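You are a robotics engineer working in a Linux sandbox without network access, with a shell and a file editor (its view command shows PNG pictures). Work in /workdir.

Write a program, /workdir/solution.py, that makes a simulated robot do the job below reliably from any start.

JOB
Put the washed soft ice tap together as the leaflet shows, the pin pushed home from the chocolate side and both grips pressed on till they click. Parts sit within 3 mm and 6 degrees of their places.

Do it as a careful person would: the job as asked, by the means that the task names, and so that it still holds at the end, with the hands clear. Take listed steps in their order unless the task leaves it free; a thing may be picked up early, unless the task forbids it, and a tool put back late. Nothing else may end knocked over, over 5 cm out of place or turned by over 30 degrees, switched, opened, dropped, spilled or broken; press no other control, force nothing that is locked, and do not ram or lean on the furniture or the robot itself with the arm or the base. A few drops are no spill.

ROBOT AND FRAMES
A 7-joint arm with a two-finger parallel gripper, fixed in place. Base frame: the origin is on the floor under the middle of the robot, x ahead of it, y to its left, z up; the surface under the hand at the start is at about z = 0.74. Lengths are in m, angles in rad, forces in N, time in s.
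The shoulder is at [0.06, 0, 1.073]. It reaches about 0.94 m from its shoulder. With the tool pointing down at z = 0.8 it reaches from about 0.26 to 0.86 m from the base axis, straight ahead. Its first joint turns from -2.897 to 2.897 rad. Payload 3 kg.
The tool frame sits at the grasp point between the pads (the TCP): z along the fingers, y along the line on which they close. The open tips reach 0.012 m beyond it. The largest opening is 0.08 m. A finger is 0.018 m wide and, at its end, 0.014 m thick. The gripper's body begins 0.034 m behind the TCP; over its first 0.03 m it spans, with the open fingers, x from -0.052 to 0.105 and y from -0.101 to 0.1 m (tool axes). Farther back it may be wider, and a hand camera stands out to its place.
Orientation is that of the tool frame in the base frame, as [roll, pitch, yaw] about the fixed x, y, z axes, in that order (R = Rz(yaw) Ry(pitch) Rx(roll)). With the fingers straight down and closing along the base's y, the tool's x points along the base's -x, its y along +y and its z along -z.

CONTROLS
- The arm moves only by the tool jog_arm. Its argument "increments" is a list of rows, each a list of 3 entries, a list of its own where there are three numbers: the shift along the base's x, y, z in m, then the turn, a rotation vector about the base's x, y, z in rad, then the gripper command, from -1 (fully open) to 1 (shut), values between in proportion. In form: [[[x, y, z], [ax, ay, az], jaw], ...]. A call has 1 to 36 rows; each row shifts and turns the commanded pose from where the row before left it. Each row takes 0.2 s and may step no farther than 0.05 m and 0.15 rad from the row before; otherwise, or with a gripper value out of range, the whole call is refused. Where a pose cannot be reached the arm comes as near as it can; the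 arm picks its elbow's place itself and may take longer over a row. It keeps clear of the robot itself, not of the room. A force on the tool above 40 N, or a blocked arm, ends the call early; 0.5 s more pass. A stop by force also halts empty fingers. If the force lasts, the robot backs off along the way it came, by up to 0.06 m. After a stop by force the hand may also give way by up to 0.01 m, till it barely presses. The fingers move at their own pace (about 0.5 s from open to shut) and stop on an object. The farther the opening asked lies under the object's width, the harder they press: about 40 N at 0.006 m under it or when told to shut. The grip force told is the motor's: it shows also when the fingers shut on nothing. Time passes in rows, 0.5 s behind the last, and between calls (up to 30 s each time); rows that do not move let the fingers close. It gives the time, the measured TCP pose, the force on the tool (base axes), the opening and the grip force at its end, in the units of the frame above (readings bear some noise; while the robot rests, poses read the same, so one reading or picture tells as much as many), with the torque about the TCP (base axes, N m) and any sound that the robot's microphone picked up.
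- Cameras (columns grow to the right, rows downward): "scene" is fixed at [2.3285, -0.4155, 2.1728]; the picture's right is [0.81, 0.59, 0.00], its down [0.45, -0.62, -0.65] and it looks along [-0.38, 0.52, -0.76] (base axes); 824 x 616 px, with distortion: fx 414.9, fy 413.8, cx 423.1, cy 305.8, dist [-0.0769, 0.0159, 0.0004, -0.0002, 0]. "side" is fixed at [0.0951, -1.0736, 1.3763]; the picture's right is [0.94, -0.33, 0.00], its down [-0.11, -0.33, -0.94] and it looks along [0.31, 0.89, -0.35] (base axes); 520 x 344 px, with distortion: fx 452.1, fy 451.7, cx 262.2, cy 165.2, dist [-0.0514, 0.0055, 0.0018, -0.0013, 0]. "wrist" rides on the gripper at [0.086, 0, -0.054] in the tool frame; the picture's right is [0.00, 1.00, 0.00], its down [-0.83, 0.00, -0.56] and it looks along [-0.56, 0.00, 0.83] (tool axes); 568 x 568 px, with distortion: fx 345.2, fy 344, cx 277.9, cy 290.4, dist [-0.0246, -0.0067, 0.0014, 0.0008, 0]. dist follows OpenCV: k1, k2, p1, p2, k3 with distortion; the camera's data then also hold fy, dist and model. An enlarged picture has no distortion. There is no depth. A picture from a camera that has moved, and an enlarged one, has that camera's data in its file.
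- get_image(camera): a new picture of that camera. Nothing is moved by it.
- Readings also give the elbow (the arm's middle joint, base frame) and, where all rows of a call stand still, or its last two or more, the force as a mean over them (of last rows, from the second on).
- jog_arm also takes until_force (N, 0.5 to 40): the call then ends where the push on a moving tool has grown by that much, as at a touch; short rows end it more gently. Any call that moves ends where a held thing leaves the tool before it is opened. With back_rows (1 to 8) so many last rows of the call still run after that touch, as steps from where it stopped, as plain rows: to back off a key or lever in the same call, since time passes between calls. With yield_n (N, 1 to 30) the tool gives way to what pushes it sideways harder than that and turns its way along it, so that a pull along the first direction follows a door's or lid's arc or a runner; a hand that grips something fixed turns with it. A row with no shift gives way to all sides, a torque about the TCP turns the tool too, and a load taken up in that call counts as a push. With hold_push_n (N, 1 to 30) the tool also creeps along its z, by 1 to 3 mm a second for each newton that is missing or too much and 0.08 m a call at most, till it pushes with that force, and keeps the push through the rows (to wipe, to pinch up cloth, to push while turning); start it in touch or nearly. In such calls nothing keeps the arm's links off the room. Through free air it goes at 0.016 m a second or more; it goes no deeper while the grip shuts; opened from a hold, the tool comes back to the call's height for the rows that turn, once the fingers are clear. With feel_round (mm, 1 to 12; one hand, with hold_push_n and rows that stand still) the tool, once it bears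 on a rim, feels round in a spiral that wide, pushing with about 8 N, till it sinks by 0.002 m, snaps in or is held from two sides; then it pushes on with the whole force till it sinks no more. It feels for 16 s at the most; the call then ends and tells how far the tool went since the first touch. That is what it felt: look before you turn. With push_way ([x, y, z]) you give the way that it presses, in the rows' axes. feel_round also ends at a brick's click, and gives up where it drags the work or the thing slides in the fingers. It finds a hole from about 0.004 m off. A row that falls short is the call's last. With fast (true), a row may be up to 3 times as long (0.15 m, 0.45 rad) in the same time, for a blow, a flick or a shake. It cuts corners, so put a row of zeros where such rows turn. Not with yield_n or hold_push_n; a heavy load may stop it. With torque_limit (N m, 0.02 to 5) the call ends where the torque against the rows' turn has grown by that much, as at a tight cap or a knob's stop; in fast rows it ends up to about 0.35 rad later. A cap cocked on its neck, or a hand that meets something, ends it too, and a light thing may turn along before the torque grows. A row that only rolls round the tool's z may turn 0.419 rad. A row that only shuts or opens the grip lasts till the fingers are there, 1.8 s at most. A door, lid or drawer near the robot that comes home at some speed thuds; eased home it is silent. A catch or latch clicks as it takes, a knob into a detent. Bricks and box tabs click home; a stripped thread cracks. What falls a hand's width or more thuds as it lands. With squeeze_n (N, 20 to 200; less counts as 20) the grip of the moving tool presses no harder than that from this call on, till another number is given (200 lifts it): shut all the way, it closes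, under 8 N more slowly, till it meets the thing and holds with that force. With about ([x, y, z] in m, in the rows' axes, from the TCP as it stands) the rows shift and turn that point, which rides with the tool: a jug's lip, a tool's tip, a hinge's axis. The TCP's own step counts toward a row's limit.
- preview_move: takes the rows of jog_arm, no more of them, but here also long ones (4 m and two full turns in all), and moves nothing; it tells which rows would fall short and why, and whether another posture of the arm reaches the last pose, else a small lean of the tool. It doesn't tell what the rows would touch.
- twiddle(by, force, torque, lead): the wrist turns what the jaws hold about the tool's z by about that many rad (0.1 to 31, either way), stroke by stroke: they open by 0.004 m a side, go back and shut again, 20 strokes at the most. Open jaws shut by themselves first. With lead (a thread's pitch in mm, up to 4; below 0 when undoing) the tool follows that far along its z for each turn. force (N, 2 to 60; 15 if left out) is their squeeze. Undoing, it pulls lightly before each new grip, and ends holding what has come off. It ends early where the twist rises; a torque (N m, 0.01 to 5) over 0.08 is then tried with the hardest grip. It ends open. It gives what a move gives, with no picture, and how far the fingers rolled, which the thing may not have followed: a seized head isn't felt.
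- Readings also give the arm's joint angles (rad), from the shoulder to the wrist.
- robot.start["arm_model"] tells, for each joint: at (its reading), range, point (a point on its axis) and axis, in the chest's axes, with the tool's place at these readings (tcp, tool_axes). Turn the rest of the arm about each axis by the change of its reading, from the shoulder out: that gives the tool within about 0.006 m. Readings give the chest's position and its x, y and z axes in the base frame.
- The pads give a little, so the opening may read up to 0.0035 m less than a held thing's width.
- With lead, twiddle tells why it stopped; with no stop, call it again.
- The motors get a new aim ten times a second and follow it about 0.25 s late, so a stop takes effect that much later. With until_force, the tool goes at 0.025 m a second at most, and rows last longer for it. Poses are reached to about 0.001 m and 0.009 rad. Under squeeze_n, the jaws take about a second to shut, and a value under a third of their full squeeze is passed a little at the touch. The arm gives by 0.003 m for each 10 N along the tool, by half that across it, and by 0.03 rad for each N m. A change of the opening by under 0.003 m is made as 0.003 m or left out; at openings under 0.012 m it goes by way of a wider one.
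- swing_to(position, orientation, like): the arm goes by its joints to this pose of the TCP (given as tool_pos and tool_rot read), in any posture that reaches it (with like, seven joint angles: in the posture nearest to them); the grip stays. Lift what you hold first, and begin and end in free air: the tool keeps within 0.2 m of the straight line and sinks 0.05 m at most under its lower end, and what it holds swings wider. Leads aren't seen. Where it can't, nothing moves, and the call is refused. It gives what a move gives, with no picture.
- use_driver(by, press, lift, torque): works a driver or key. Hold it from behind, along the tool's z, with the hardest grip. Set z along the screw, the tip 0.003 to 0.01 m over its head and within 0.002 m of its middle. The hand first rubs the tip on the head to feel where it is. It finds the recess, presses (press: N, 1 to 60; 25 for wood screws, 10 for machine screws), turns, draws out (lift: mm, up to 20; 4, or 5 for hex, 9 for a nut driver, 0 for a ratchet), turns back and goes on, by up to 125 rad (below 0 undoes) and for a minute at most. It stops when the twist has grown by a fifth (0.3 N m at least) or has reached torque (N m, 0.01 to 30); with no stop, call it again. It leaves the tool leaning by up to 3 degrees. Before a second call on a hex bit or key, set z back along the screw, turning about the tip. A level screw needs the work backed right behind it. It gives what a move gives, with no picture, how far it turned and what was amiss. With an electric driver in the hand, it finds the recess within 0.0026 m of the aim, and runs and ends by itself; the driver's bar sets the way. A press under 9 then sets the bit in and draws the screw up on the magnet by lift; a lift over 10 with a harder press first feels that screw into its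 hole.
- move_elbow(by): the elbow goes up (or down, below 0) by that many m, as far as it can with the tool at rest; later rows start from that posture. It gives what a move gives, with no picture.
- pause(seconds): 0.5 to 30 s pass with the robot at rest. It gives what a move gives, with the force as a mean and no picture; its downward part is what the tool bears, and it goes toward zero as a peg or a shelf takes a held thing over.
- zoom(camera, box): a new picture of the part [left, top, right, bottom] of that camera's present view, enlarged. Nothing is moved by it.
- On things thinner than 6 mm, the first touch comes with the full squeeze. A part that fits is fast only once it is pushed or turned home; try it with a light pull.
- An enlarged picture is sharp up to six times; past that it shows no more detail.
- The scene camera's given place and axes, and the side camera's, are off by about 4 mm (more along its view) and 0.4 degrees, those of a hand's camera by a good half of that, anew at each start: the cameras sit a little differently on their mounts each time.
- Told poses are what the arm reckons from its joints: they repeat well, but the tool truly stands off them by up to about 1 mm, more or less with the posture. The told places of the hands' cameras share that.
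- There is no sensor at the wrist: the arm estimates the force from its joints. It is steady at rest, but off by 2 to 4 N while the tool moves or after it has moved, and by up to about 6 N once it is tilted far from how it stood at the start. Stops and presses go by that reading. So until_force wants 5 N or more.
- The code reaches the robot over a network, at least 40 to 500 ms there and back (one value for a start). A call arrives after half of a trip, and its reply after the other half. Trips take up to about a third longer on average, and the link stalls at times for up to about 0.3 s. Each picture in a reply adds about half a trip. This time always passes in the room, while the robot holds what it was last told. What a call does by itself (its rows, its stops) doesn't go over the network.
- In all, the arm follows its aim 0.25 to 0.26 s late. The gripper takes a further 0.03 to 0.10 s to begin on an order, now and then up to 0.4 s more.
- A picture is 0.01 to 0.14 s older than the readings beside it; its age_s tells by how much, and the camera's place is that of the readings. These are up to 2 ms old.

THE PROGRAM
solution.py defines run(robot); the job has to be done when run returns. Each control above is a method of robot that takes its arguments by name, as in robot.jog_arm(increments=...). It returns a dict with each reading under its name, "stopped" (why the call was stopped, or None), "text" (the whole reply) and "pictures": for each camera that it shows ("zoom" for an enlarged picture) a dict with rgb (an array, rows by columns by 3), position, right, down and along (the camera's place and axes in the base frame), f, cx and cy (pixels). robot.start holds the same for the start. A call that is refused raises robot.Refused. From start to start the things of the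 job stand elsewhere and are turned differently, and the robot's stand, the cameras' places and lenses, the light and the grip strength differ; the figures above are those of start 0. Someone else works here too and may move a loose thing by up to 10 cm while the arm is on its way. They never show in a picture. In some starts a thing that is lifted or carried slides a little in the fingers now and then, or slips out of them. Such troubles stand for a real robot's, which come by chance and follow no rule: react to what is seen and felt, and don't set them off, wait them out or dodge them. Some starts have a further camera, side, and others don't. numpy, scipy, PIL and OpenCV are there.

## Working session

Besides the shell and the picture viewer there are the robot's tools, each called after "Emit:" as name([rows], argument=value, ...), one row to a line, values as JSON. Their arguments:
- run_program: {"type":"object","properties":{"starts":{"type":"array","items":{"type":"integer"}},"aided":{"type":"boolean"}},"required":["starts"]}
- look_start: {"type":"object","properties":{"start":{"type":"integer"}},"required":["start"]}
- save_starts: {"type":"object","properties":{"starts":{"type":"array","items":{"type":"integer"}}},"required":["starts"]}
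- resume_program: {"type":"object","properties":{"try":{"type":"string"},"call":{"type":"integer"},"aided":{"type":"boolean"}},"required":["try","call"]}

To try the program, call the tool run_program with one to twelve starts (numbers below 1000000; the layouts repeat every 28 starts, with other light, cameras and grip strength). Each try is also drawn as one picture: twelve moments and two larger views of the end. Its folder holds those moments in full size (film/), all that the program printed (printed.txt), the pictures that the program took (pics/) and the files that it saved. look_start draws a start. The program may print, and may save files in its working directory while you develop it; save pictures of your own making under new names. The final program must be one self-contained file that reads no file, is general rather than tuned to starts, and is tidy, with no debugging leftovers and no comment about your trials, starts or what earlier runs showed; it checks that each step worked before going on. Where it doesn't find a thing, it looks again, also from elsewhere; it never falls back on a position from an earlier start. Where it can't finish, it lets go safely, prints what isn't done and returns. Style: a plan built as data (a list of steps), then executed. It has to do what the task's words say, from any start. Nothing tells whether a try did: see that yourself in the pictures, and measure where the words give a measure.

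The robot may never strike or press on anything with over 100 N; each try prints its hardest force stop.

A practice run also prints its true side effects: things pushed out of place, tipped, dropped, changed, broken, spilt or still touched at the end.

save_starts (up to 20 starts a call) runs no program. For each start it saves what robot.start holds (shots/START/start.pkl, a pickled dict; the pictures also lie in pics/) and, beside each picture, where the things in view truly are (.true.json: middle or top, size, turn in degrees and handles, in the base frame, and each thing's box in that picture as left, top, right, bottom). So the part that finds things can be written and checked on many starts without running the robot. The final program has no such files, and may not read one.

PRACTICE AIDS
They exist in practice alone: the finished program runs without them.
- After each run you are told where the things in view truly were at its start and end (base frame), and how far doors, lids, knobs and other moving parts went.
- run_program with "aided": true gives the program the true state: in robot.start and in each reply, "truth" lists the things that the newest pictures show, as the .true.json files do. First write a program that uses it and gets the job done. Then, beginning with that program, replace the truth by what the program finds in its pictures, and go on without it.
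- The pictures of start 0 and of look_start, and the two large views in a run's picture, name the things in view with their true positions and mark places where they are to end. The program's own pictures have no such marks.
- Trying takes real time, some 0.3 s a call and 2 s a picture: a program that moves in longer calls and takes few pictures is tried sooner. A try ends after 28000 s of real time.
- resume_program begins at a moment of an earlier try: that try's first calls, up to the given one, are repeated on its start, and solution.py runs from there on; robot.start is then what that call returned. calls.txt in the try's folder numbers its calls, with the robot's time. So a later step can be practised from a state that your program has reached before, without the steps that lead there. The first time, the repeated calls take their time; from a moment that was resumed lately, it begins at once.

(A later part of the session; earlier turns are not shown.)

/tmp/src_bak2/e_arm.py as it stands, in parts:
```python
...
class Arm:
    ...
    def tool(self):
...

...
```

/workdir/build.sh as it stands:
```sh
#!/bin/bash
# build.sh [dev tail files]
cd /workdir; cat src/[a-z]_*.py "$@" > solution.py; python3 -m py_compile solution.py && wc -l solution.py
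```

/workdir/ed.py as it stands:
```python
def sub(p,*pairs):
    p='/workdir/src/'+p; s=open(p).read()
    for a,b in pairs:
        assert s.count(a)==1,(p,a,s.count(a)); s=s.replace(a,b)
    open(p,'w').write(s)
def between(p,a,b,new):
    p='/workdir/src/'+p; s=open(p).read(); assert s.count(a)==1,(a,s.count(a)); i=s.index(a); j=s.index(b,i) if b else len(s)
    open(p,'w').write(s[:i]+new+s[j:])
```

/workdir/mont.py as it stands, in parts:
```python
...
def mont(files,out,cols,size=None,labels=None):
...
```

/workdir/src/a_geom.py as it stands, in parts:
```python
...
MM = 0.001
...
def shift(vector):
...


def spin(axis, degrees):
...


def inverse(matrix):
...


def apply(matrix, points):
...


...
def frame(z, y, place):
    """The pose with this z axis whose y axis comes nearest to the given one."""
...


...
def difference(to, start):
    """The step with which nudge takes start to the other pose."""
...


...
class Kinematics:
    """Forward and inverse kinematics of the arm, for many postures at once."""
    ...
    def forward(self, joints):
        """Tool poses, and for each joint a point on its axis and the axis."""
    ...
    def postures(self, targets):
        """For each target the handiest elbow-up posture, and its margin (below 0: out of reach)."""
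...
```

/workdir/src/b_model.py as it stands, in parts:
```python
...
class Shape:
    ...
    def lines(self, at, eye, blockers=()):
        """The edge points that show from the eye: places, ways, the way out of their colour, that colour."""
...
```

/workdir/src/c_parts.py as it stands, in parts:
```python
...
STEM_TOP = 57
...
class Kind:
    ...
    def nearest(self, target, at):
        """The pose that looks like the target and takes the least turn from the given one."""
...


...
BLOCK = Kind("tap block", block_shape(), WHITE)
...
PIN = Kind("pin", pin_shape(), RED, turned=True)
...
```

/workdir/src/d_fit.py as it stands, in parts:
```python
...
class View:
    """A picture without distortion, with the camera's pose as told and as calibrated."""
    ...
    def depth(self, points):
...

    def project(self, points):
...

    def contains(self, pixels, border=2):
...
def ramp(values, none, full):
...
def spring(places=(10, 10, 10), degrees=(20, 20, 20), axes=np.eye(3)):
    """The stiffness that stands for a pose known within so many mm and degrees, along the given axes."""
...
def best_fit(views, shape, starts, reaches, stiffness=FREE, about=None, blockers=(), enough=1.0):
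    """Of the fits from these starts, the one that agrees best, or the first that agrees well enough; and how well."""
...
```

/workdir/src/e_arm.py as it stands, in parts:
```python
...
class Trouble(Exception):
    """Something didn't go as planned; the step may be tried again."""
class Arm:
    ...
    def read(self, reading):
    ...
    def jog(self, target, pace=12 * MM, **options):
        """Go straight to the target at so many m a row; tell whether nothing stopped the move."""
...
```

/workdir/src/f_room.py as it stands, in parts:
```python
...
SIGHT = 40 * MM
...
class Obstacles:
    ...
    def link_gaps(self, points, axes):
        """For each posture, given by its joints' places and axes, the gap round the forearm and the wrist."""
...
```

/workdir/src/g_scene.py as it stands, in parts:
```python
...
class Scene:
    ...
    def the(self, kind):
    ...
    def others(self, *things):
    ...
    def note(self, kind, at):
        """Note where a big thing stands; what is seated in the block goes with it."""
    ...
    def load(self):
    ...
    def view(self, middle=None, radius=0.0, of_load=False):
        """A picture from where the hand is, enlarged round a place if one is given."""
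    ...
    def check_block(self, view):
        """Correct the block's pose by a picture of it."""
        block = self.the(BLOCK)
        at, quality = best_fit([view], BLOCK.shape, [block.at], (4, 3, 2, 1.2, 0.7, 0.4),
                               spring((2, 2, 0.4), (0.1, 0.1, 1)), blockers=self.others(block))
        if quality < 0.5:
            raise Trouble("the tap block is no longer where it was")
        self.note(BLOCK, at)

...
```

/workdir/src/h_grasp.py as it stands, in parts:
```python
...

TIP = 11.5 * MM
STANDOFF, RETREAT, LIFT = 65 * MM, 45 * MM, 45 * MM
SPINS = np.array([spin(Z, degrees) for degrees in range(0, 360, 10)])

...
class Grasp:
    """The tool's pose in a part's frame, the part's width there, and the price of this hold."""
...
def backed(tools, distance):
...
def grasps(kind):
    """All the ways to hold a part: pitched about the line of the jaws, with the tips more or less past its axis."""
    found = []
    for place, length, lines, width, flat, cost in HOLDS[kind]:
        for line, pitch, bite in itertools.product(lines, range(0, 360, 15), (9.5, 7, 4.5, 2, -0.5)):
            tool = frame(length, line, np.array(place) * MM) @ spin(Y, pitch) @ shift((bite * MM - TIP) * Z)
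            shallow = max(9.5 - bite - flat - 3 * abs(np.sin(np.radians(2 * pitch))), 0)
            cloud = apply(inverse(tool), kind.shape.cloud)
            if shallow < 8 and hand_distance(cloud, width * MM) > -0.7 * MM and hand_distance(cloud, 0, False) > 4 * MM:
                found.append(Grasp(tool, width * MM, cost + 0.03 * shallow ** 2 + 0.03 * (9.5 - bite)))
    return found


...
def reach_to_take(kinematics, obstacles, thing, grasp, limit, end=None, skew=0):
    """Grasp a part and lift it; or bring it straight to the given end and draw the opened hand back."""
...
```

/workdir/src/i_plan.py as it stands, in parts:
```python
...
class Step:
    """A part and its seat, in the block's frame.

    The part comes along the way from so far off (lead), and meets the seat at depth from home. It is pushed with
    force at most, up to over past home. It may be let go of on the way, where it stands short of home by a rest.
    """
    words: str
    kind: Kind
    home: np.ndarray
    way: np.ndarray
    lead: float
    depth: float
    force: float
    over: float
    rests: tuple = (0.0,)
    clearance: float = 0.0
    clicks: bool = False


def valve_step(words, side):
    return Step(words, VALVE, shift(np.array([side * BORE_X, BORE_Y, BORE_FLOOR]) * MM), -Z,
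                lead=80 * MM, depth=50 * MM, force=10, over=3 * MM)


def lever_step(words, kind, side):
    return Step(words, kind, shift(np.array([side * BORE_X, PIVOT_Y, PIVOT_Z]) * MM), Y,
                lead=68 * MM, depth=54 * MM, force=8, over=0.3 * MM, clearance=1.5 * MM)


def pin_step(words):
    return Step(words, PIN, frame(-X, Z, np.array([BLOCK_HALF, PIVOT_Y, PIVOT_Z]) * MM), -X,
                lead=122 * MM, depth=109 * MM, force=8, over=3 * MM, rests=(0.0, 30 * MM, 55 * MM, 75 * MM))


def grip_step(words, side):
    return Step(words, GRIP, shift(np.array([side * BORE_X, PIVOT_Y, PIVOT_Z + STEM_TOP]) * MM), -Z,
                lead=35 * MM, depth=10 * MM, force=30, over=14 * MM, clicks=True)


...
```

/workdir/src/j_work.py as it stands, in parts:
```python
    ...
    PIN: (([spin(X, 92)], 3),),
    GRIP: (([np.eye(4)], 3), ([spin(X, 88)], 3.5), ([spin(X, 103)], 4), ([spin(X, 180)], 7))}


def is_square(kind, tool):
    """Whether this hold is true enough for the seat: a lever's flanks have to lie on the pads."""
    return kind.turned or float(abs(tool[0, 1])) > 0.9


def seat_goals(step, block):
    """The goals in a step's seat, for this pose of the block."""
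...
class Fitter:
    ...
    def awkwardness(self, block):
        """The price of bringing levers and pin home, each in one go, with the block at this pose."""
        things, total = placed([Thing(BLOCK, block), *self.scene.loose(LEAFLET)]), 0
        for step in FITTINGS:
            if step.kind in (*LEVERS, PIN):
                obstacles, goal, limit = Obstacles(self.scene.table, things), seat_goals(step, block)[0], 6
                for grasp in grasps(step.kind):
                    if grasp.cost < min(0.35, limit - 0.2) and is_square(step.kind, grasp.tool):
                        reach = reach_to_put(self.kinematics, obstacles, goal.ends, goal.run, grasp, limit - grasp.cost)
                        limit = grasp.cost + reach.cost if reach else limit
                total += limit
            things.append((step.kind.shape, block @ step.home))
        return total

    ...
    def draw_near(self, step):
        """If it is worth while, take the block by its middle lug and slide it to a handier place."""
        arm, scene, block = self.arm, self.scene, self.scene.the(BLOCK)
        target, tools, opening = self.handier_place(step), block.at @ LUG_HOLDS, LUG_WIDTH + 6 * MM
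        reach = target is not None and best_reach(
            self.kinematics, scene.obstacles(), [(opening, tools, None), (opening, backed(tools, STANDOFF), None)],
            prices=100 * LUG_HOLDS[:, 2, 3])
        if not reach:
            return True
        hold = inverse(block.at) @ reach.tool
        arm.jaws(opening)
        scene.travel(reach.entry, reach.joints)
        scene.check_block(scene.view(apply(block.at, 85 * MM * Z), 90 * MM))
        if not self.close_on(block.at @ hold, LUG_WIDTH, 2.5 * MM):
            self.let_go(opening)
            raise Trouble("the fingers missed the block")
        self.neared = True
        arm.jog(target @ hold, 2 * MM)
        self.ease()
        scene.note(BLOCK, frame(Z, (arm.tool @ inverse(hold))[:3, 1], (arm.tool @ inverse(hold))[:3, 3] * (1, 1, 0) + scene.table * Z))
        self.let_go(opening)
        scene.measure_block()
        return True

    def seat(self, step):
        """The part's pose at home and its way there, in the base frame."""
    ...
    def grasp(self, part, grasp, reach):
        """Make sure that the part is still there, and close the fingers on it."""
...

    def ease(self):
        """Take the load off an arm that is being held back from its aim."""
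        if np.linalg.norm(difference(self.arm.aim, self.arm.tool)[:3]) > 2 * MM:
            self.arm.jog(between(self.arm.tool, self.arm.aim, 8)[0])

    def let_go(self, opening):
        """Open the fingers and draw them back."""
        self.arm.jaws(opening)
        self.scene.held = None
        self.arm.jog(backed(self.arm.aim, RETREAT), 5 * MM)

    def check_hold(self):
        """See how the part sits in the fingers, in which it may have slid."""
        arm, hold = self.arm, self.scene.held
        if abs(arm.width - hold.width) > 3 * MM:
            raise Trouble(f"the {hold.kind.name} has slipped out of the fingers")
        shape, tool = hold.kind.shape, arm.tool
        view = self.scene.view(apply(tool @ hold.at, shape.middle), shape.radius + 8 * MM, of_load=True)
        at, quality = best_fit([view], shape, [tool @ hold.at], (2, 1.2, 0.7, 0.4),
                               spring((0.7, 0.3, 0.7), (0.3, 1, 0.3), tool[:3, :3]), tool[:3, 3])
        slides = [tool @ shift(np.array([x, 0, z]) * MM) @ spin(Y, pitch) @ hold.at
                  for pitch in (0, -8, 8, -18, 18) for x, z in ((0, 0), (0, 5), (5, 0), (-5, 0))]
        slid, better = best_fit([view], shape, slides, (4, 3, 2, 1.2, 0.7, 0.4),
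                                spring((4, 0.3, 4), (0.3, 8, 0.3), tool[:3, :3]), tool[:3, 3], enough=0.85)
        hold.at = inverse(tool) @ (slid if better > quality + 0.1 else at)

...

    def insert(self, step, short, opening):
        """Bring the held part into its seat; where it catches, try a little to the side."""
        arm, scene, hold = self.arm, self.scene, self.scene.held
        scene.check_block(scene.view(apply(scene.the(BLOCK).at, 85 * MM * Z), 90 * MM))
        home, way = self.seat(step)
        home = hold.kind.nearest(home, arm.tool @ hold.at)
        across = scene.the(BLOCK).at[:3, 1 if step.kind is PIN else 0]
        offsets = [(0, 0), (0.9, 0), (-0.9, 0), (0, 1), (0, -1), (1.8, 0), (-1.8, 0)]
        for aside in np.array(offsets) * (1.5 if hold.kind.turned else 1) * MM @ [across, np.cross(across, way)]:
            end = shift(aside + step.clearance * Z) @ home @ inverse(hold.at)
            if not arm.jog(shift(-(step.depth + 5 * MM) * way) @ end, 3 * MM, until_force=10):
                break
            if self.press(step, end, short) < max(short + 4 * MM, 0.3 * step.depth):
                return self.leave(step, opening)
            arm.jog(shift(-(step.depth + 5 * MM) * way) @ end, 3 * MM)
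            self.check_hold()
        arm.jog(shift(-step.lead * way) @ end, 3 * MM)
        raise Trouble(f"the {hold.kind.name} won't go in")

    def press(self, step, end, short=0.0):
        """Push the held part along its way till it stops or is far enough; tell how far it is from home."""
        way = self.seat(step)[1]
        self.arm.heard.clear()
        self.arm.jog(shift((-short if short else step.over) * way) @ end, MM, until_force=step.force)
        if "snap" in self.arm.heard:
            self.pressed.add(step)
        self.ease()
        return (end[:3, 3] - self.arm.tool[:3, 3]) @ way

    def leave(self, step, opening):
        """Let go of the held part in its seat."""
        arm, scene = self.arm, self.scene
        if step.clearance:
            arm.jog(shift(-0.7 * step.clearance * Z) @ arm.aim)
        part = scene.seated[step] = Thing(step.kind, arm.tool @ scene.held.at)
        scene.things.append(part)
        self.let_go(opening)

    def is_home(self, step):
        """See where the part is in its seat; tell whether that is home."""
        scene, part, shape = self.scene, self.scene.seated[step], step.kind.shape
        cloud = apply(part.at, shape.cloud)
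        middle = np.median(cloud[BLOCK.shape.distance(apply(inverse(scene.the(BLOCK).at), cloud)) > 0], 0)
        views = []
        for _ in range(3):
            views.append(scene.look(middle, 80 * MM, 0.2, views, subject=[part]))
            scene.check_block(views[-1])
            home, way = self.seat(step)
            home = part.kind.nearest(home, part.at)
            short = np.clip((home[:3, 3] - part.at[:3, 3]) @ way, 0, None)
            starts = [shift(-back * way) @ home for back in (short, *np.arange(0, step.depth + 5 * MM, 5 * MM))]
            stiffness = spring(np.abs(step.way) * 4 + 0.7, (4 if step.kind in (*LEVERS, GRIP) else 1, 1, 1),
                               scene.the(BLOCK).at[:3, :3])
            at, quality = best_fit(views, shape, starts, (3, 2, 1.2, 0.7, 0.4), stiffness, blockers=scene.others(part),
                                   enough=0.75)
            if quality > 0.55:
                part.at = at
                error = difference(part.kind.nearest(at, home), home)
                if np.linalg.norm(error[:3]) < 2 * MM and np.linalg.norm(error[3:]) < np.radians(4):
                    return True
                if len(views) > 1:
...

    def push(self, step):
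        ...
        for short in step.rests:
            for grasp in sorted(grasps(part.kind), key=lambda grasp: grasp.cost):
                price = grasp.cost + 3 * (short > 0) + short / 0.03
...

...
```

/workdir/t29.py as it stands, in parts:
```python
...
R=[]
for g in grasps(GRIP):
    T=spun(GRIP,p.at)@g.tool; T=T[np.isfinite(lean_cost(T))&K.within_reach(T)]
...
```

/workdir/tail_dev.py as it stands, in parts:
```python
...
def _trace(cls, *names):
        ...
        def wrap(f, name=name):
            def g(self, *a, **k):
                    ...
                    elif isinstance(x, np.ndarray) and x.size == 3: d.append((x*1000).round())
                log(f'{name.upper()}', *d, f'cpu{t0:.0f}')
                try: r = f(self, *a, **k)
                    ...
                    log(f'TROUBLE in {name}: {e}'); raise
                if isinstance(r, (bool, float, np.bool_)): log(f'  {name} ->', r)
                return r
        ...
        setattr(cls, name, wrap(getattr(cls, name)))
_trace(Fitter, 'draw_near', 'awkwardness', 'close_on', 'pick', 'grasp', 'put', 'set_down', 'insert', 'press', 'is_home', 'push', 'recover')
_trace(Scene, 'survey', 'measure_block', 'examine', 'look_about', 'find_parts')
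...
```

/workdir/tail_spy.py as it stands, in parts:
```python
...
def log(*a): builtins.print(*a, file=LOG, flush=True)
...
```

View /workdir/v/b.png

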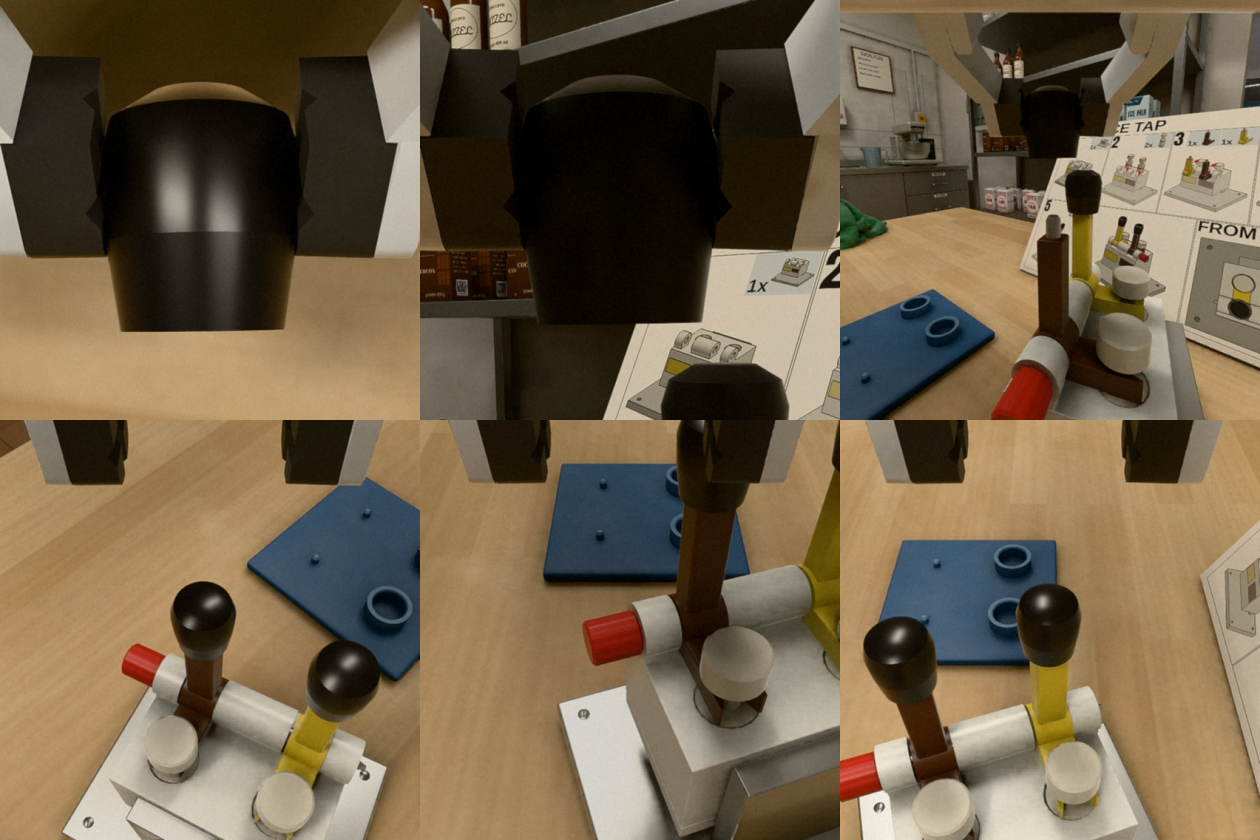

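```bash
cd /workdir && python3 - <<'E'
from ed import *
sub('g_scene.py',
('''        """Correct the block's pose by a picture of it."""
        block = self.the(BLOCK)
''','''        """Correct the block's pose by a picture, if that shows enough of it."""
        block = self.the(BLOCK)
        points = BLOCK.shape.lines(block.at, view.eye, [*view.blockers, *self.others(block)])[0]
        if np.sum(view.contains(view.project(points), 10)) < 100:
            return
'''))
sub('h_grasp.py',
("""                found.append(Grasp(tool, width * MM, cost + 0.03 * shallow ** 2 + 0.03 * (9.5 - bite)))
""","""                unseen = cloud[:, 0].max() > SEEN_AHEAD
                found.append(Grasp(tool, width * MM, cost + 0.03 * shallow ** 2 + 0.03 * (9.5 - bite) + 2.5 * unseen))
"""),
("TIP = 11.5 * MM\n","TIP = 11.5 * MM\nSEEN_AHEAD = 80 * MM  # the hand's camera sees no farther along the tool's x\n"))
sub('i_plan.py',("PIVOT_Z + STEM_TOP]) * MM), -Z,","PIVOT_Z + STEM_TOP - 0.7]) * MM), -Z,"),("force=30, over=14 * MM","force=32, over=9 * MM"))
between('j_work.py','    def ease(self):','    def let_go','''    def ease(self, way):
        """Take the load off an arm that is being held back from its aim along this way."""
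        lag = difference(self.arm.aim, self.arm.tool)[:3] @ way
        if lag > 1.5 * MM:
            self.arm.jog(shift((0.5 * MM - lag) * way) @ self.arm.aim)

''')
sub('j_work.py',
("""        self.ease()
        scene.note(BLOCK, frame(Z, (arm.tool @ inverse(hold))[:3, 1], (arm.tool @ inverse(hold))[:3, 3] * (1, 1, 0) + scene.table * Z))
""","""        arm.jog(arm.tool)
        moved = arm.tool @ inverse(hold)
        scene.note(BLOCK, frame(Z, moved[:3, 1], np.r_[moved[:2, 3], scene.table]))
"""),
("""        self.ease()
        self.let_go(opening)
        part =""","""        self.ease(-Z)
        self.let_go(opening)
        part ="""),
("""        at, quality = best_fit([view], shape, [tool @ hold.at], (2, 1.2, 0.7, 0.4),
                               spring((0.7, 0.3, 0.7), (0.3, 1, 0.3), tool[:3, :3]), tool[:3, 3])
""","""        droop = 0.7 + np.linalg.norm(apply(hold.at, shape.middle)) / (20 * MM)
        at, quality = best_fit([view], shape, [tool @ hold.at], (3, 2, 1.2, 0.7, 0.4),
                               spring((0.6, 0.3, 0.6), (0.3, droop, 0.3), tool[:3, :3]), tool[:3, 3])
"""),
("np.linalg.norm(error[:3]) < 2 * MM and","np.linalg.norm(error[:3]) < 2.2 * MM and"))
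between('j_work.py','    def insert(self','    def leave(','''    def insert(self, step, short, opening):
        """Bring the held part into its seat; where it catches, try a little to the side."""
        arm, scene, hold = self.arm, self.scene, self.scene.held
        scene.check_block(scene.view(apply(scene.the(BLOCK).at, 85 * MM * Z), 90 * MM))
        home, way = self.seat(step)
        home = hold.kind.nearest(home, arm.tool @ hold.at)
        across = scene.the(BLOCK).at[:3, 1 if step.kind is PIN else 0]
        before = shift(-(step.depth + 5 * MM) * way)
        for aside in step.play * ASIDES @ [across, np.cross(across, way)]:
            end = shift(aside + step.clearance * Z) @ home @ inverse(hold.at)
            if not arm.jog(before @ end, 3 * MM, until_force=10):
                break
            end = shift(self.miss(way)) @ end
            if arm.jog(before @ end) and self.press(step, end, short) < max(short + 4 * MM, 0.3 * step.depth):
                return self.leave(step, opening)
            arm.jog(before @ end, 3 * MM)
            self.check_hold()
        arm.jog(shift(-step.lead * way) @ end, 3 * MM)
        raise Trouble(f"the {hold.kind.name} won't go in")

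    def miss(self, way):
        """By how much the arm misses its aim across this way, at the held part's leading end."""
        arm, hold = self.arm, self.scene.held
        corners = apply(hold.at, hold.kind.shape.corners)
        ahead = apply(arm.tool, corners) @ way
        lead = corners[ahead > ahead.max() - 1.5 * MM].mean(0)
        miss = apply(arm.aim, lead) - apply(arm.tool, lead)
        miss -= (miss @ way) * way
        return miss * ramp(np.linalg.norm(miss), 0.4 * MM, MM)

    def press(self, step, end, short=0.0):
        """Push the held part along its way till it stops, clicks or is far enough; tell how far it is from home."""
        arm, way = self.arm, self.seat(step)[1]
        for past in [step.over, 2.4 * step.over] if step.clicks else [-short or step.over]:
            arm.heard.clear()
            free = arm.jog(shift(past * way) @ end, MM, until_force=step.force)
            self.ease(way)
            if "snap" in arm.heard:
                self.pressed.add(step)
            if step in self.pressed or not free:
                break
        return (end[:3, 3] - arm.tool[:3, 3]) @ way

''')
sub('j_work.py',("def is_square(","""ASIDES = np.array([(0, 0), (1, 0), (-1, 0), (0, 1), (0, -1), (2, 0), (-2, 0), (0, 2), (0, -2)])


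def is_square("""),("spin(X, 180)], 7))}\n\n\n","spin(X, 180)], 7))}\n"))
sub('i_plan.py',("    over: float\n","    over: float\n    play: float\n"),
("force=10, over=3 * MM)","force=10, over=3 * MM, play=1.5 * MM)"),
("over=0.3 * MM, clearance","over=0.3 * MM, play=0.9 * MM, clearance"),
("force=8, over=3 * MM, rests=(0.0, 30 * MM, 55 * MM, 75 * MM))","force=8, over=3 * MM, play=2 * MM,\n                rests=(0.0, 30 * MM, 55 * MM, 75 * MM))"),
("over=9 * MM, clicks","over=9 * MM, play=1.5 * MM, clicks"),
("""force at most, up to over past home. It may be let go of on the way, where it stands short of home by a rest.
""","""force at most, up to over past home; where it catches, it is tried so far aside (play). It may be let go of on the
    way, where it stands short of home by a rest.
"""))
s=open('tail_dev.py').read()
s=s.replace("'close_on', 'pick',","'miss', 'pick',").replace("if isinstance(r, (bool, float, np.bool_)): log(f'  {name} ->', r)","if isinstance(r, (bool, float, np.bool_, np.ndarray)): log(f'  {name} ->', np.round(r * 1000, 1) if name in ('miss', 'press') else r)")
s=s.replace("log(f'{name.upper()}', *d, f'cpu{t0:.0f}')","name in ('miss', 'awkwardness') or log(f'{name.upper()}', *d, f'cpu{t0:.0f}')")
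open('tail_dev.py','w').write(s)
E
sed -i 's/grasp.cost < min(0.35, limit - 0.2)/grasp.cost < min(0.35, limit - 0.2)/' src/j_work.py
(python3 t22.py 0 1 2 4 6 7 > /tmp/a.txt 2>&1 &  python3 t22.py 8 9 13 16 17 18 > /tmp/b.txt 2>&1; wait); cat /tmp/a.txt /tmp/b.txt | sed 's/| valve.*| pin/pin/; s/| grip.*//'; sed -i 's/^for g in grasps(GRIP):/for g in [g for g in grasps(GRIP) if g.width>0.026]:/' t29.py;  python3 t29.py
```

```text
0: awk0.9 2s pin [0.8+0.1 l15 seat l33] 1s 
1: awk6.3 10s pin [0.3+0.1 l1 table l2 t92] [0.9+0.1 l2 table l2 t92] [0.9+0.1 l2 table l2 t92] [0.9+0.1 l2 table l2 t92] [0.9+0.1 l2 FAILED 45s 
2: awk6.1 -> 1.1 [-36. -17. -22.] gap1 hold [[ 0.   -0.   -1.  ] [ 0.   -0.02  0.11]] 17s pin [0.8+0.2 l15 seat l33] 2s 
4: awk0.9 2s pin [0.8+0.1 l13 seat l33] 1s 
6: awk0.9 1s pin [0.8+0.2 l15 seat l33] 1s 
7: awk0.9 1s pin [0.8+0.2 l16 seat l33] 2s 
8: awk1.0 3s pin [0.8+0.2 l16 seat l33] 4s 
9: awk1.0 2s pin [0.8+0.2 l15 seat l33] 1s 
13: awk1.0 2s pin [0.8+0.2 l15 seat l33] 2s 
16: awk6.3 -> 1.3 [-36. -18. -22.] gap25 hold [[-0.    0.   -1.  ] [-0.   -0.02  0.11]] 15s pin [0.5+0.2 l13 seat l42] 1s 
17: awk0.9 1s pin [0.8+0.2 l15 seat l33] 3s 
18: awk12.1 -> 2.4 [  6. -40.  22.] gap29 hold [[ 0.34  0.   -0.94] [-0.   -0.02  0.12]] 5s pin [0.8+0.2 l15 seat l52] 3s 
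[0.31 0.73 0.75] 87.31759427806402 0.0003547393496129425
[0.12 0.74 0.76] 0.20261512826377598 0.009724947591009392
[ 1.3   1.49 19.25 17.68] [ 0.04  0.03 -1.  ] 0/90/2.8 [0.38]
[ 1.3   1.49 19.25 17.47] [ 0.04  0.03 -1.  ] 0/90/1.9 [0.38]
[ 1.3   1.49 19.25 17.61] [ 0.04  0.03 -1.  ] 0/90/1.9 [0.38]
[ 1.3   1.49 19.25 17.54] [ 0.04  0.03 -1.  ] 0/90/2.8 [0.38]
[ 1.3   1.49 19.25 17.47] [ 0.04  0.03 -1.  ] 0/90/1.9 [0.38]
[ 1.3   1.49 19.25 17.56] [ 0.04  0.03 -1.  ] 0/90/1.9 [0.38]
[ 1.3   1.49 19.25 17.61] [ 0.04  0.03 -1.  ] 0/90/2.8 [0.38]
[ 1.3   1.49 19.25 17.78] [ 0.04  0.03 -1.  ] 0/90/1.9 [0.38]
```

```bash
cd /workdir && python3 - <<'E'
from ed import *
sub('j_work.py',("""                for grasp in grasps(step.kind):
                    if grasp.cost < min(0.35, limit - 0.2) and is_square""","""                for grasp in grasps(step.kind):
                    if grasp.cost < limit - 0.3 and is_square"""),("seat_goals(step, block)[0], 6","seat_goals(step, block)[0], 8"),
("for grasp in sorted(grasps(part.kind), key=lambda grasp: grasp.cost):","for grasp in grasps(part.kind):"))
sub('h_grasp.py',("    return found\n","    return sorted(found, key=lambda grasp: grasp.cost)\n"),('"""All the ways to hold a part: pitched','"""All ways to hold a part, best first: pitched'))
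E
cat >> t29.py <<'E'
for r in R[:3]:
    q,m=K.postures([r[5],backed(r[5],STANDOFF)]); print(m,ob.link_gaps(*K.forward(q)[1:]), reach_to_take(K,ob,p,r[6],np.inf))
E
(python3 t22.py 1 2 16 18 > /tmp/a.txt 2>&1 &  python3 t29.py | tail -3 | cut -c1-100; wait); cat /tmp/a.txt | sed 's/| valve.*| pin/pin/; s/| grip.*//'
```

```text
[0.38 0.38] [-0.01  0.02] None
[0.38 0.38] [-0.01  0.02] None
[0.38 0.38] [-0.01  0.02] None
1: awk8.3 -> 3.6 [-17. -36. -22.] gap22 hold [[ 0.   -0.   -1.  ] [-0.   -0.02  0.11]] 9s pin [0.1+0.5 l15 seat l15] [0.1+1.1 l42 seat l42] 9s 
2: awk5.9 -> 1.1 [-36. -17. -22.] gap1 hold [[ 0.   -0.   -1.  ] [ 0.   -0.02  0.11]] 13s pin [0.8+0.2 l15 seat l33] 1s 
16: awk8.3 -> 1.3 [-36. -18. -22.] gap25 hold [[-0.    0.   -1.  ] [-0.   -0.02  0.11]] 12s pin [0.5+0.2 l13 seat l42] 1s 
18: awk16.1 -> 1.5 [-17. -36.  22.] gap17 hold [[ 0.34  0.   -0.94] [-0.   -0.02  0.12]] 7s pin [0.8+0.2 l15 seat l52] 2s 
```

```bash
cd /workdir && cat > t30.py <<'E'
from dev import *
ims=[]
for n in range(28):
    st=pickle.load(open(f'shots/{n}/start.pkl','rb'))
    if 'side' not in st['pictures']: continue
    K=Kinematics(st); T,P,A=K.forward(np.array(st['joint angles'])); P,A=P[0],A[0]; v=View(st['pictures']['side'])
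    c=v.project(P[5])
    if not v.contains(c,35): continue
    S=4; im=cv2.resize(v.rgb[:,:,::-1],None,fx=S,fy=S,interpolation=cv2.INTER_CUBIC)
    for p,r,col in [(P[5]+0.07*A[5],0.06,(0,0,255)),(P[5]-0.07*A[5],0.06,(255,0,0)),(P[5],0.06,(0,255,0)),(P[6],0.065,(0,255,255)),(P[3],0.09,(0,255,0)),((P[3]+2*P[5])/3+0.06*A[5],0.06,(0,0,255)),((2*P[3]+P[5])/3,0.09,(0,255,0))]:
        cv2.circle(im,tuple((v.project(p)*S).astype(int)),int(r*v.f/v.depth(p)*S),col,2)
    x,y=(c*S).astype(int); ims.append(im[max(y-300,0):y+400,max(x-400,0):x+300])
    if len(ims)==6: break
mont(ims,'v/b.png',3,size=(420,420))
E
python3 t30.py
```

```text
(no output)
```

View /workdir/v/b.png

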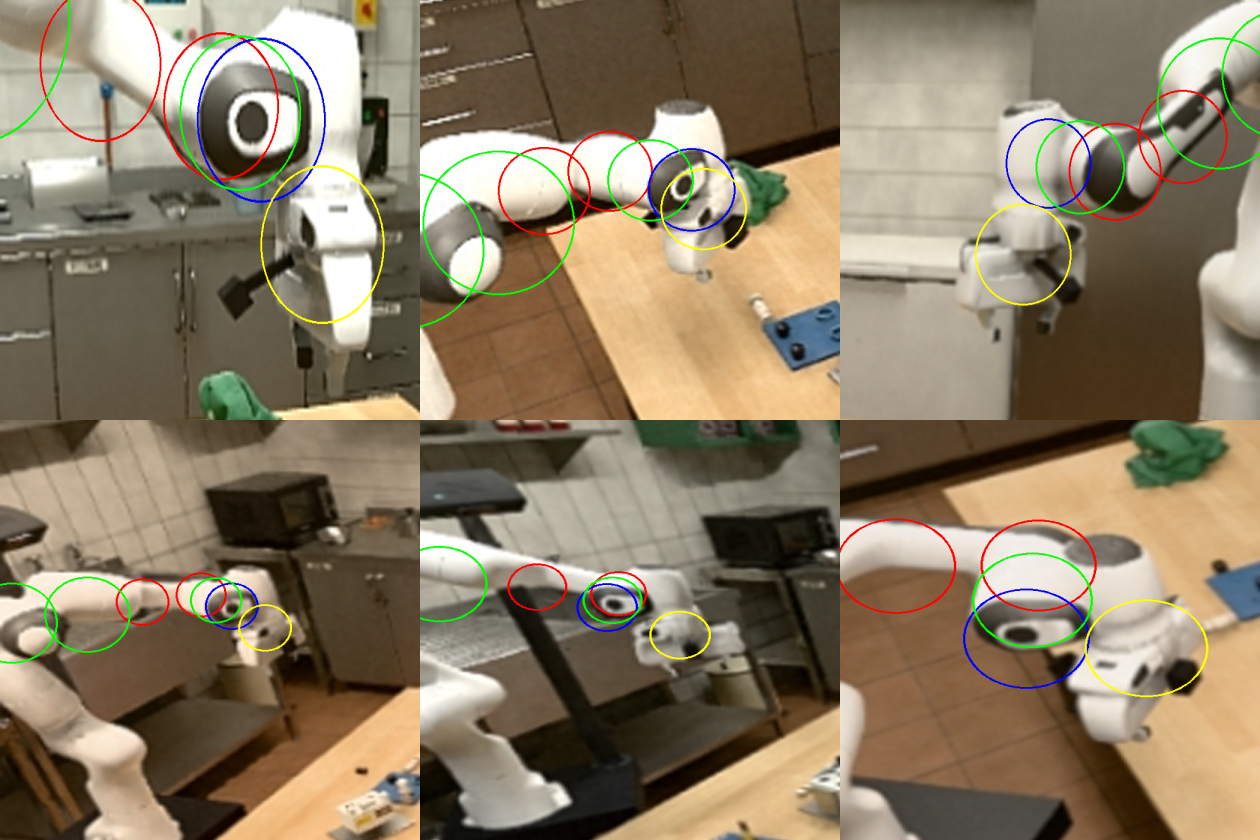

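```bash
cd /workdir && python3 - <<'E'
from ed import *
between('f_room.py',"        elbow, wrist, flange, side =","def find_route","""        elbow, wrist, flange, side = points[:, 3], points[:, 5], points[:, 6], 70 * MM * axes[:, 5]
        over_flange = flange + axes[:, 6] * np.sum((wrist - flange) * axes[:, 6], 1, keepdims=True)
        balls = np.stack([elbow, (2 * elbow + wrist) / 3, (elbow + 2 * wrist) / 3 + side, wrist + side, wrist,
                          over_flange, flange], 1)
        gaps = np.minimum(self.tree.query(balls, distance_upper_bound=0.15)[0], balls[..., 2] - self.table)
        return np.minimum((gaps - np.array([100, 95, 72, 70, 70, 78, 80]) * MM).min(1), SIGHT)


""")
E
python3 t22.py 11 | sed 's/| valve.*| pin/pin/'; ./build.sh tail_spy.py tail_dev.py
```

```text
11: awk1.0 1s pin [0.4+0.5 l15 seat l42] 2s | grip [0.0+0.0 l0 seat l0] 10s | grip TROUBLE the grip can't be taken where it lies FAILED 40s
2177 solution.py
```

Emit:
run_program(starts=[1,2,8,11,13,18], aided=true)

```text
start 1: the program ran to its end; ended at 588 s after 268 calls; force stops 0; side effects: none; picture: runs/022_start1/film.png
truly, at the start (base frame, m): soft ice tap block middle [0.365, 0.644, 0.8], turned 54.0 degrees; draw valve middle [0.071, 0.759, 0.752], turned -136.0 degrees; vanilla lever middle [0.505, 0.454, 0.789], turned -55.0 degrees; draw valve middle [0.309, 0.764, 0.752], turned -45.0 degrees; chocolate lever middle [0.574, 0.434, 0.789], turned -139.0 degrees; pivot pin middle [0.473, 0.377, 0.762], turned -55.0 degrees; lever grip middle [0.145, 0.694, 0.764], turned -110.0 degrees; lever grip middle [0.197, 0.643, 0.764], turned -98.0 degrees; valve board middle [0.198, 0.714, 0.751], turned -45.0 degrees
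truly, at the end (base frame, m): soft ice tap block middle [0.354, 0.608, 0.8], turned 32.0 degrees; draw valve middle [0.325, 0.603, 0.827], turned 119.0 degrees; vanilla lever middle [0.334, 0.588, 0.877], turned 32.0 degrees; draw valve middle [0.372, 0.634, 0.827], turned -14.0 degrees; chocolate lever middle [0.381, 0.618, 0.877], turned 32.0 degrees; pivot pin middle [0.373, 0.594, 0.848], turned 32.0 degrees; lever grip middle [0.342, 0.574, 0.92], turned -98.0 degrees; lever grip middle [0.39, 0.605, 0.92], turned -87.0 degrees; valve board middle [0.197, 0.713, 0.751], turned -45.0 degrees; soft ice tap leaflet middle [0.582, 0.778, 0.873], turned -40.0 degrees; lever board middle [0.506, 0.407, 0.752], turned -55.0 degrees
calls 267 cpu 70 real 871

start 2: the program ran to its end; ended at 579 s after 264 calls; force stops 0; side effects: none; picture: runs/022_start2/film.png
truly, at the start (base frame, m): soft ice tap block middle [0.438, 0.626, 0.8], turned 27.0 degrees; draw valve middle [0.148, 0.822, 0.752], turned 39.0 degrees; vanilla lever middle [0.483, 0.561, 0.759], turned 133.0 degrees; draw valve middle [0.245, 0.734, 0.789], turned 38.0 degrees; chocolate lever middle [0.626, 0.455, 0.789], turned 68.0 degrees; pivot pin middle [0.517, 0.403, 0.762], turned -45.0 degrees; lever grip middle [0.114, 0.739, 0.752], turned -43.0 degrees; lever grip middle [0.177, 0.694, 0.764], turned 127.0 degrees
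truly, at the end (base frame, m): soft ice tap block middle [0.438, 0.626, 0.8], turned 27.0 degrees; draw valve middle [0.458, 0.649, 0.827], turned 27.0 degrees; vanilla lever middle [0.415, 0.608, 0.877], turned 26.0 degrees; draw valve middle [0.408, 0.624, 0.827], turned 127.0 degrees; chocolate lever middle [0.466, 0.632, 0.877], turned 26.0 degrees; pivot pin middle [0.455, 0.609, 0.849], turned 27.0 degrees; lever grip middle [0.473, 0.618, 0.92], turned -73.0 degrees; lever grip middle [0.422, 0.594, 0.92], turned -86.0 degrees; lever board middle [0.545, 0.439, 0.752], turned -45.0 degrees; soft ice tap leaflet middle [0.565, 0.873, 0.873], turned -49.0 degrees; valve board middle [0.239, 0.735, 0.751], turned -58.0 degrees
calls 263 cpu 77 real 863

start 8: the program ran to its end; ended at 499 s after 235 calls; force stops 0; side effects: none; picture: runs/022_start8/film.png
truly, at the start (base frame, m): soft ice tap block middle [0.632, 0.164, 0.8], turned 119.0 degrees; draw valve middle [0.565, 0.384, 0.789], turned 37.0 degrees; vanilla lever middle [0.671, 0.065, 0.748], turned -95.0 degrees; draw valve middle [0.477, 0.406, 0.752], turned -92.0 degrees; chocolate lever middle [0.596, -0.078, 0.789], turned 17.0 degrees; pivot pin middle [0.55, -0.085, 0.762], turned -94.0 degrees; lever grip middle [0.586, 0.431, 0.764], turned 2.0 degrees; lever grip middle [0.588, 0.333, 0.764], turned -113.0 degrees; valve board middle [0.595, 0.365, 0.751], turned -90.0 degrees
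truly, at the end (base frame, m): soft ice tap block middle [0.632, 0.164, 0.8], turned 119.0 degrees; draw valve middle [0.634, 0.134, 0.827], turned 35.0 degrees; vanilla lever middle [0.65, 0.143, 0.877], turned 118.0 degrees; draw valve middle [0.608, 0.183, 0.827], turned 96.0 degrees; chocolate lever middle [0.623, 0.192, 0.877], turned 118.0 degrees; pivot pin middle [0.647, 0.181, 0.849], turned 118.0 degrees; lever grip middle [0.637, 0.199, 0.92], turned 40.0 degrees; lever grip middle [0.664, 0.15, 0.92], turned -146.0 degrees; soft ice tap leaflet middle [0.895, 0.144, 0.873], turned -84.0 degrees; valve board middle [0.595, 0.365, 0.751], turned -90.0 degrees; lever board middle [0.595, -0.082, 0.752], turned -94.0 degrees
calls 234 cpu 55 real 816

start 11: the program ran to its end; ended at 589 s after 265 calls; force stops 0; side effects: none; picture: runs/022_start11/film.png
truly, at the start (base frame, m): soft ice tap block middle [0.387, 0.611, 0.8], turned 127.0 degrees; draw valve middle [0.217, 0.744, 0.789], turned -145.0 degrees; vanilla lever middle [0.498, 0.442, 0.789], turned -135.0 degrees; draw valve middle [0.039, 0.682, 0.752], turned 137.0 degrees; chocolate lever middle [0.507, 0.485, 0.789], turned 40.0 degrees; pivot pin middle [0.462, 0.37, 0.762], turned -45.0 degrees; lever grip middle [0.122, 0.742, 0.764], turned -94.0 degrees; lever grip middle [0.308, 0.732, 0.752], turned 149.0 degrees; valve board middle [0.198, 0.714, 0.751], turned -45.0 degrees; lever board middle [0.49, 0.406, 0.752], turned -45.0 degrees
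truly, at the end (base frame, m): soft ice tap block middle [0.387, 0.611, 0.8], turned 127.0 degrees; draw valve middle [0.394, 0.582, 0.827], turned -156.0 degrees; vanilla lever middle [0.408, 0.591, 0.877], turned 127.0 degrees; draw valve middle [0.361, 0.626, 0.827], turned -7.0 degrees; chocolate lever middle [0.375, 0.637, 0.877], turned 127.0 degrees; pivot pin middle [0.4, 0.63, 0.848], turned 126.0 degrees; lever grip middle [0.421, 0.601, 0.92], turned -143.0 degrees; lever grip middle [0.387, 0.646, 0.92], turned -142.0 degrees; soft ice tap leaflet middle [0.568, 0.796, 0.873], turned -44.0 degrees; lever board middle [0.49, 0.406, 0.752], turned -45.0 degrees; valve board middle [0.198, 0.714, 0.751], turned -45.0 degrees
slide the vanilla lever onto its valve: a move was stopped: the held thing left the tool; the commanded pose is now the measured one
calls 265 cpu 98 real 947

start 13: the program ran to its end; ended at 676 s after 282 calls; force stops 0; side effects: none; picture: runs/022_start13/film.png
truly, at the start (base frame, m): soft ice tap block middle [0.558, 0.268, 0.8], turned 179.0 degrees; draw valve middle [0.601, 0.404, 0.789], turned 70.0 degrees; vanilla lever middle [0.641, 0.169, 0.77], turned -176.0 degrees; draw valve middle [0.655, 0.395, 0.789], turned 140.0 degrees; chocolate lever middle [0.572, 0.174, 0.754], turned 80.0 degrees; pivot pin middle [0.551, 0.019, 0.762], turned -90.0 degrees; lever grip middle [0.445, 0.546, 0.752], turned 86.0 degrees; lever grip middle [0.588, 0.456, 0.764], turned 9.0 degrees; lever board middle [0.595, 0.025, 0.752], turned -90.0 degrees
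truly, at the end (base frame, m): soft ice tap block middle [0.558, 0.268, 0.8], turned 179.0 degrees; draw valve middle [0.586, 0.256, 0.827], turned 100.0 degrees; vanilla lever middle [0.586, 0.273, 0.877], turned 179.0 degrees; draw valve middle [0.53, 0.256, 0.827], turned 167.0 degrees; chocolate lever middle [0.53, 0.274, 0.877], turned 178.0 degrees; pivot pin middle [0.55, 0.29, 0.848], turned 179.0 degrees; lever grip middle [0.531, 0.29, 0.92], turned 91.0 degrees; lever grip middle [0.586, 0.289, 0.92], turned -132.0 degrees; valve board middle [0.594, 0.471, 0.751], turned -96.0 degrees; soft ice tap leaflet middle [0.895, 0.276, 0.873], turned -90.0 degrees; lever board middle [0.595, 0.025, 0.752], turned -90.0 degrees
calls 282 cpu 73 real 1029

start 18: the program ran to its end; ended at 1283 s after 666 calls; force stops 0; side effects: none; picture: runs/022_start18/film.png
truly, at the start (base frame, m): soft ice tap block middle [0.409, 0.722, 0.8], turned 116.0 degrees; draw valve middle [0.097, 0.847, 0.752], turned -135.0 degrees; vanilla lever middle [0.509, 0.546, 0.789], turned 84.0 degrees; draw valve middle [0.082, 0.728, 0.752], turned -45.0 degrees; chocolate lever middle [0.412, 0.545, 0.779], turned 49.0 degrees; pivot pin middle [0.479, 0.436, 0.762], turned -52.0 degrees; lever grip middle [0.183, 0.719, 0.764], turned -70.0 degrees; lever grip middle [0.201, 0.772, 0.764], turned 94.0 degrees; lever board middle [0.511, 0.468, 0.752], turned -52.0 degrees
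truly, at the end (base frame, m): soft ice tap block middle [0.408, 0.687, 0.8], turned 137.0 degrees; draw valve middle [0.38, 0.697, 0.827], turned -132.0 degrees; vanilla lever middle [0.433, 0.672, 0.877], turned 137.0 degrees; draw valve middle [0.421, 0.659, 0.827], turned -115.0 degrees; chocolate lever middle [0.392, 0.71, 0.877], turned 137.0 degrees; lever grip middle [0.294, 0.59, 0.755], turned 9.0 degrees; lever grip middle [0.444, 0.684, 0.92], turned -108.0 degrees
press a grip onto the chocolate lever: a move was stopped: the held thing left the tool; the commanded pose is now the measured one
press a grip onto the chocolate lever: the grip isn't in its seat
press a grip onto the chocolate lever: no grip is to be seen
press a grip onto the chocolate lever: no grip is to be seen
press a grip onto the chocolate lever: no grip is to be seen
press a grip onto the chocolate lever: no grip is to be seen
press a grip onto the chocolate lever: no grip is to be seen
Not done: press a grip onto the chocolate lever; push the pin home from the chocolate side; press a grip onto the vanilla lever
calls 666 cpu 202 real 2239
```

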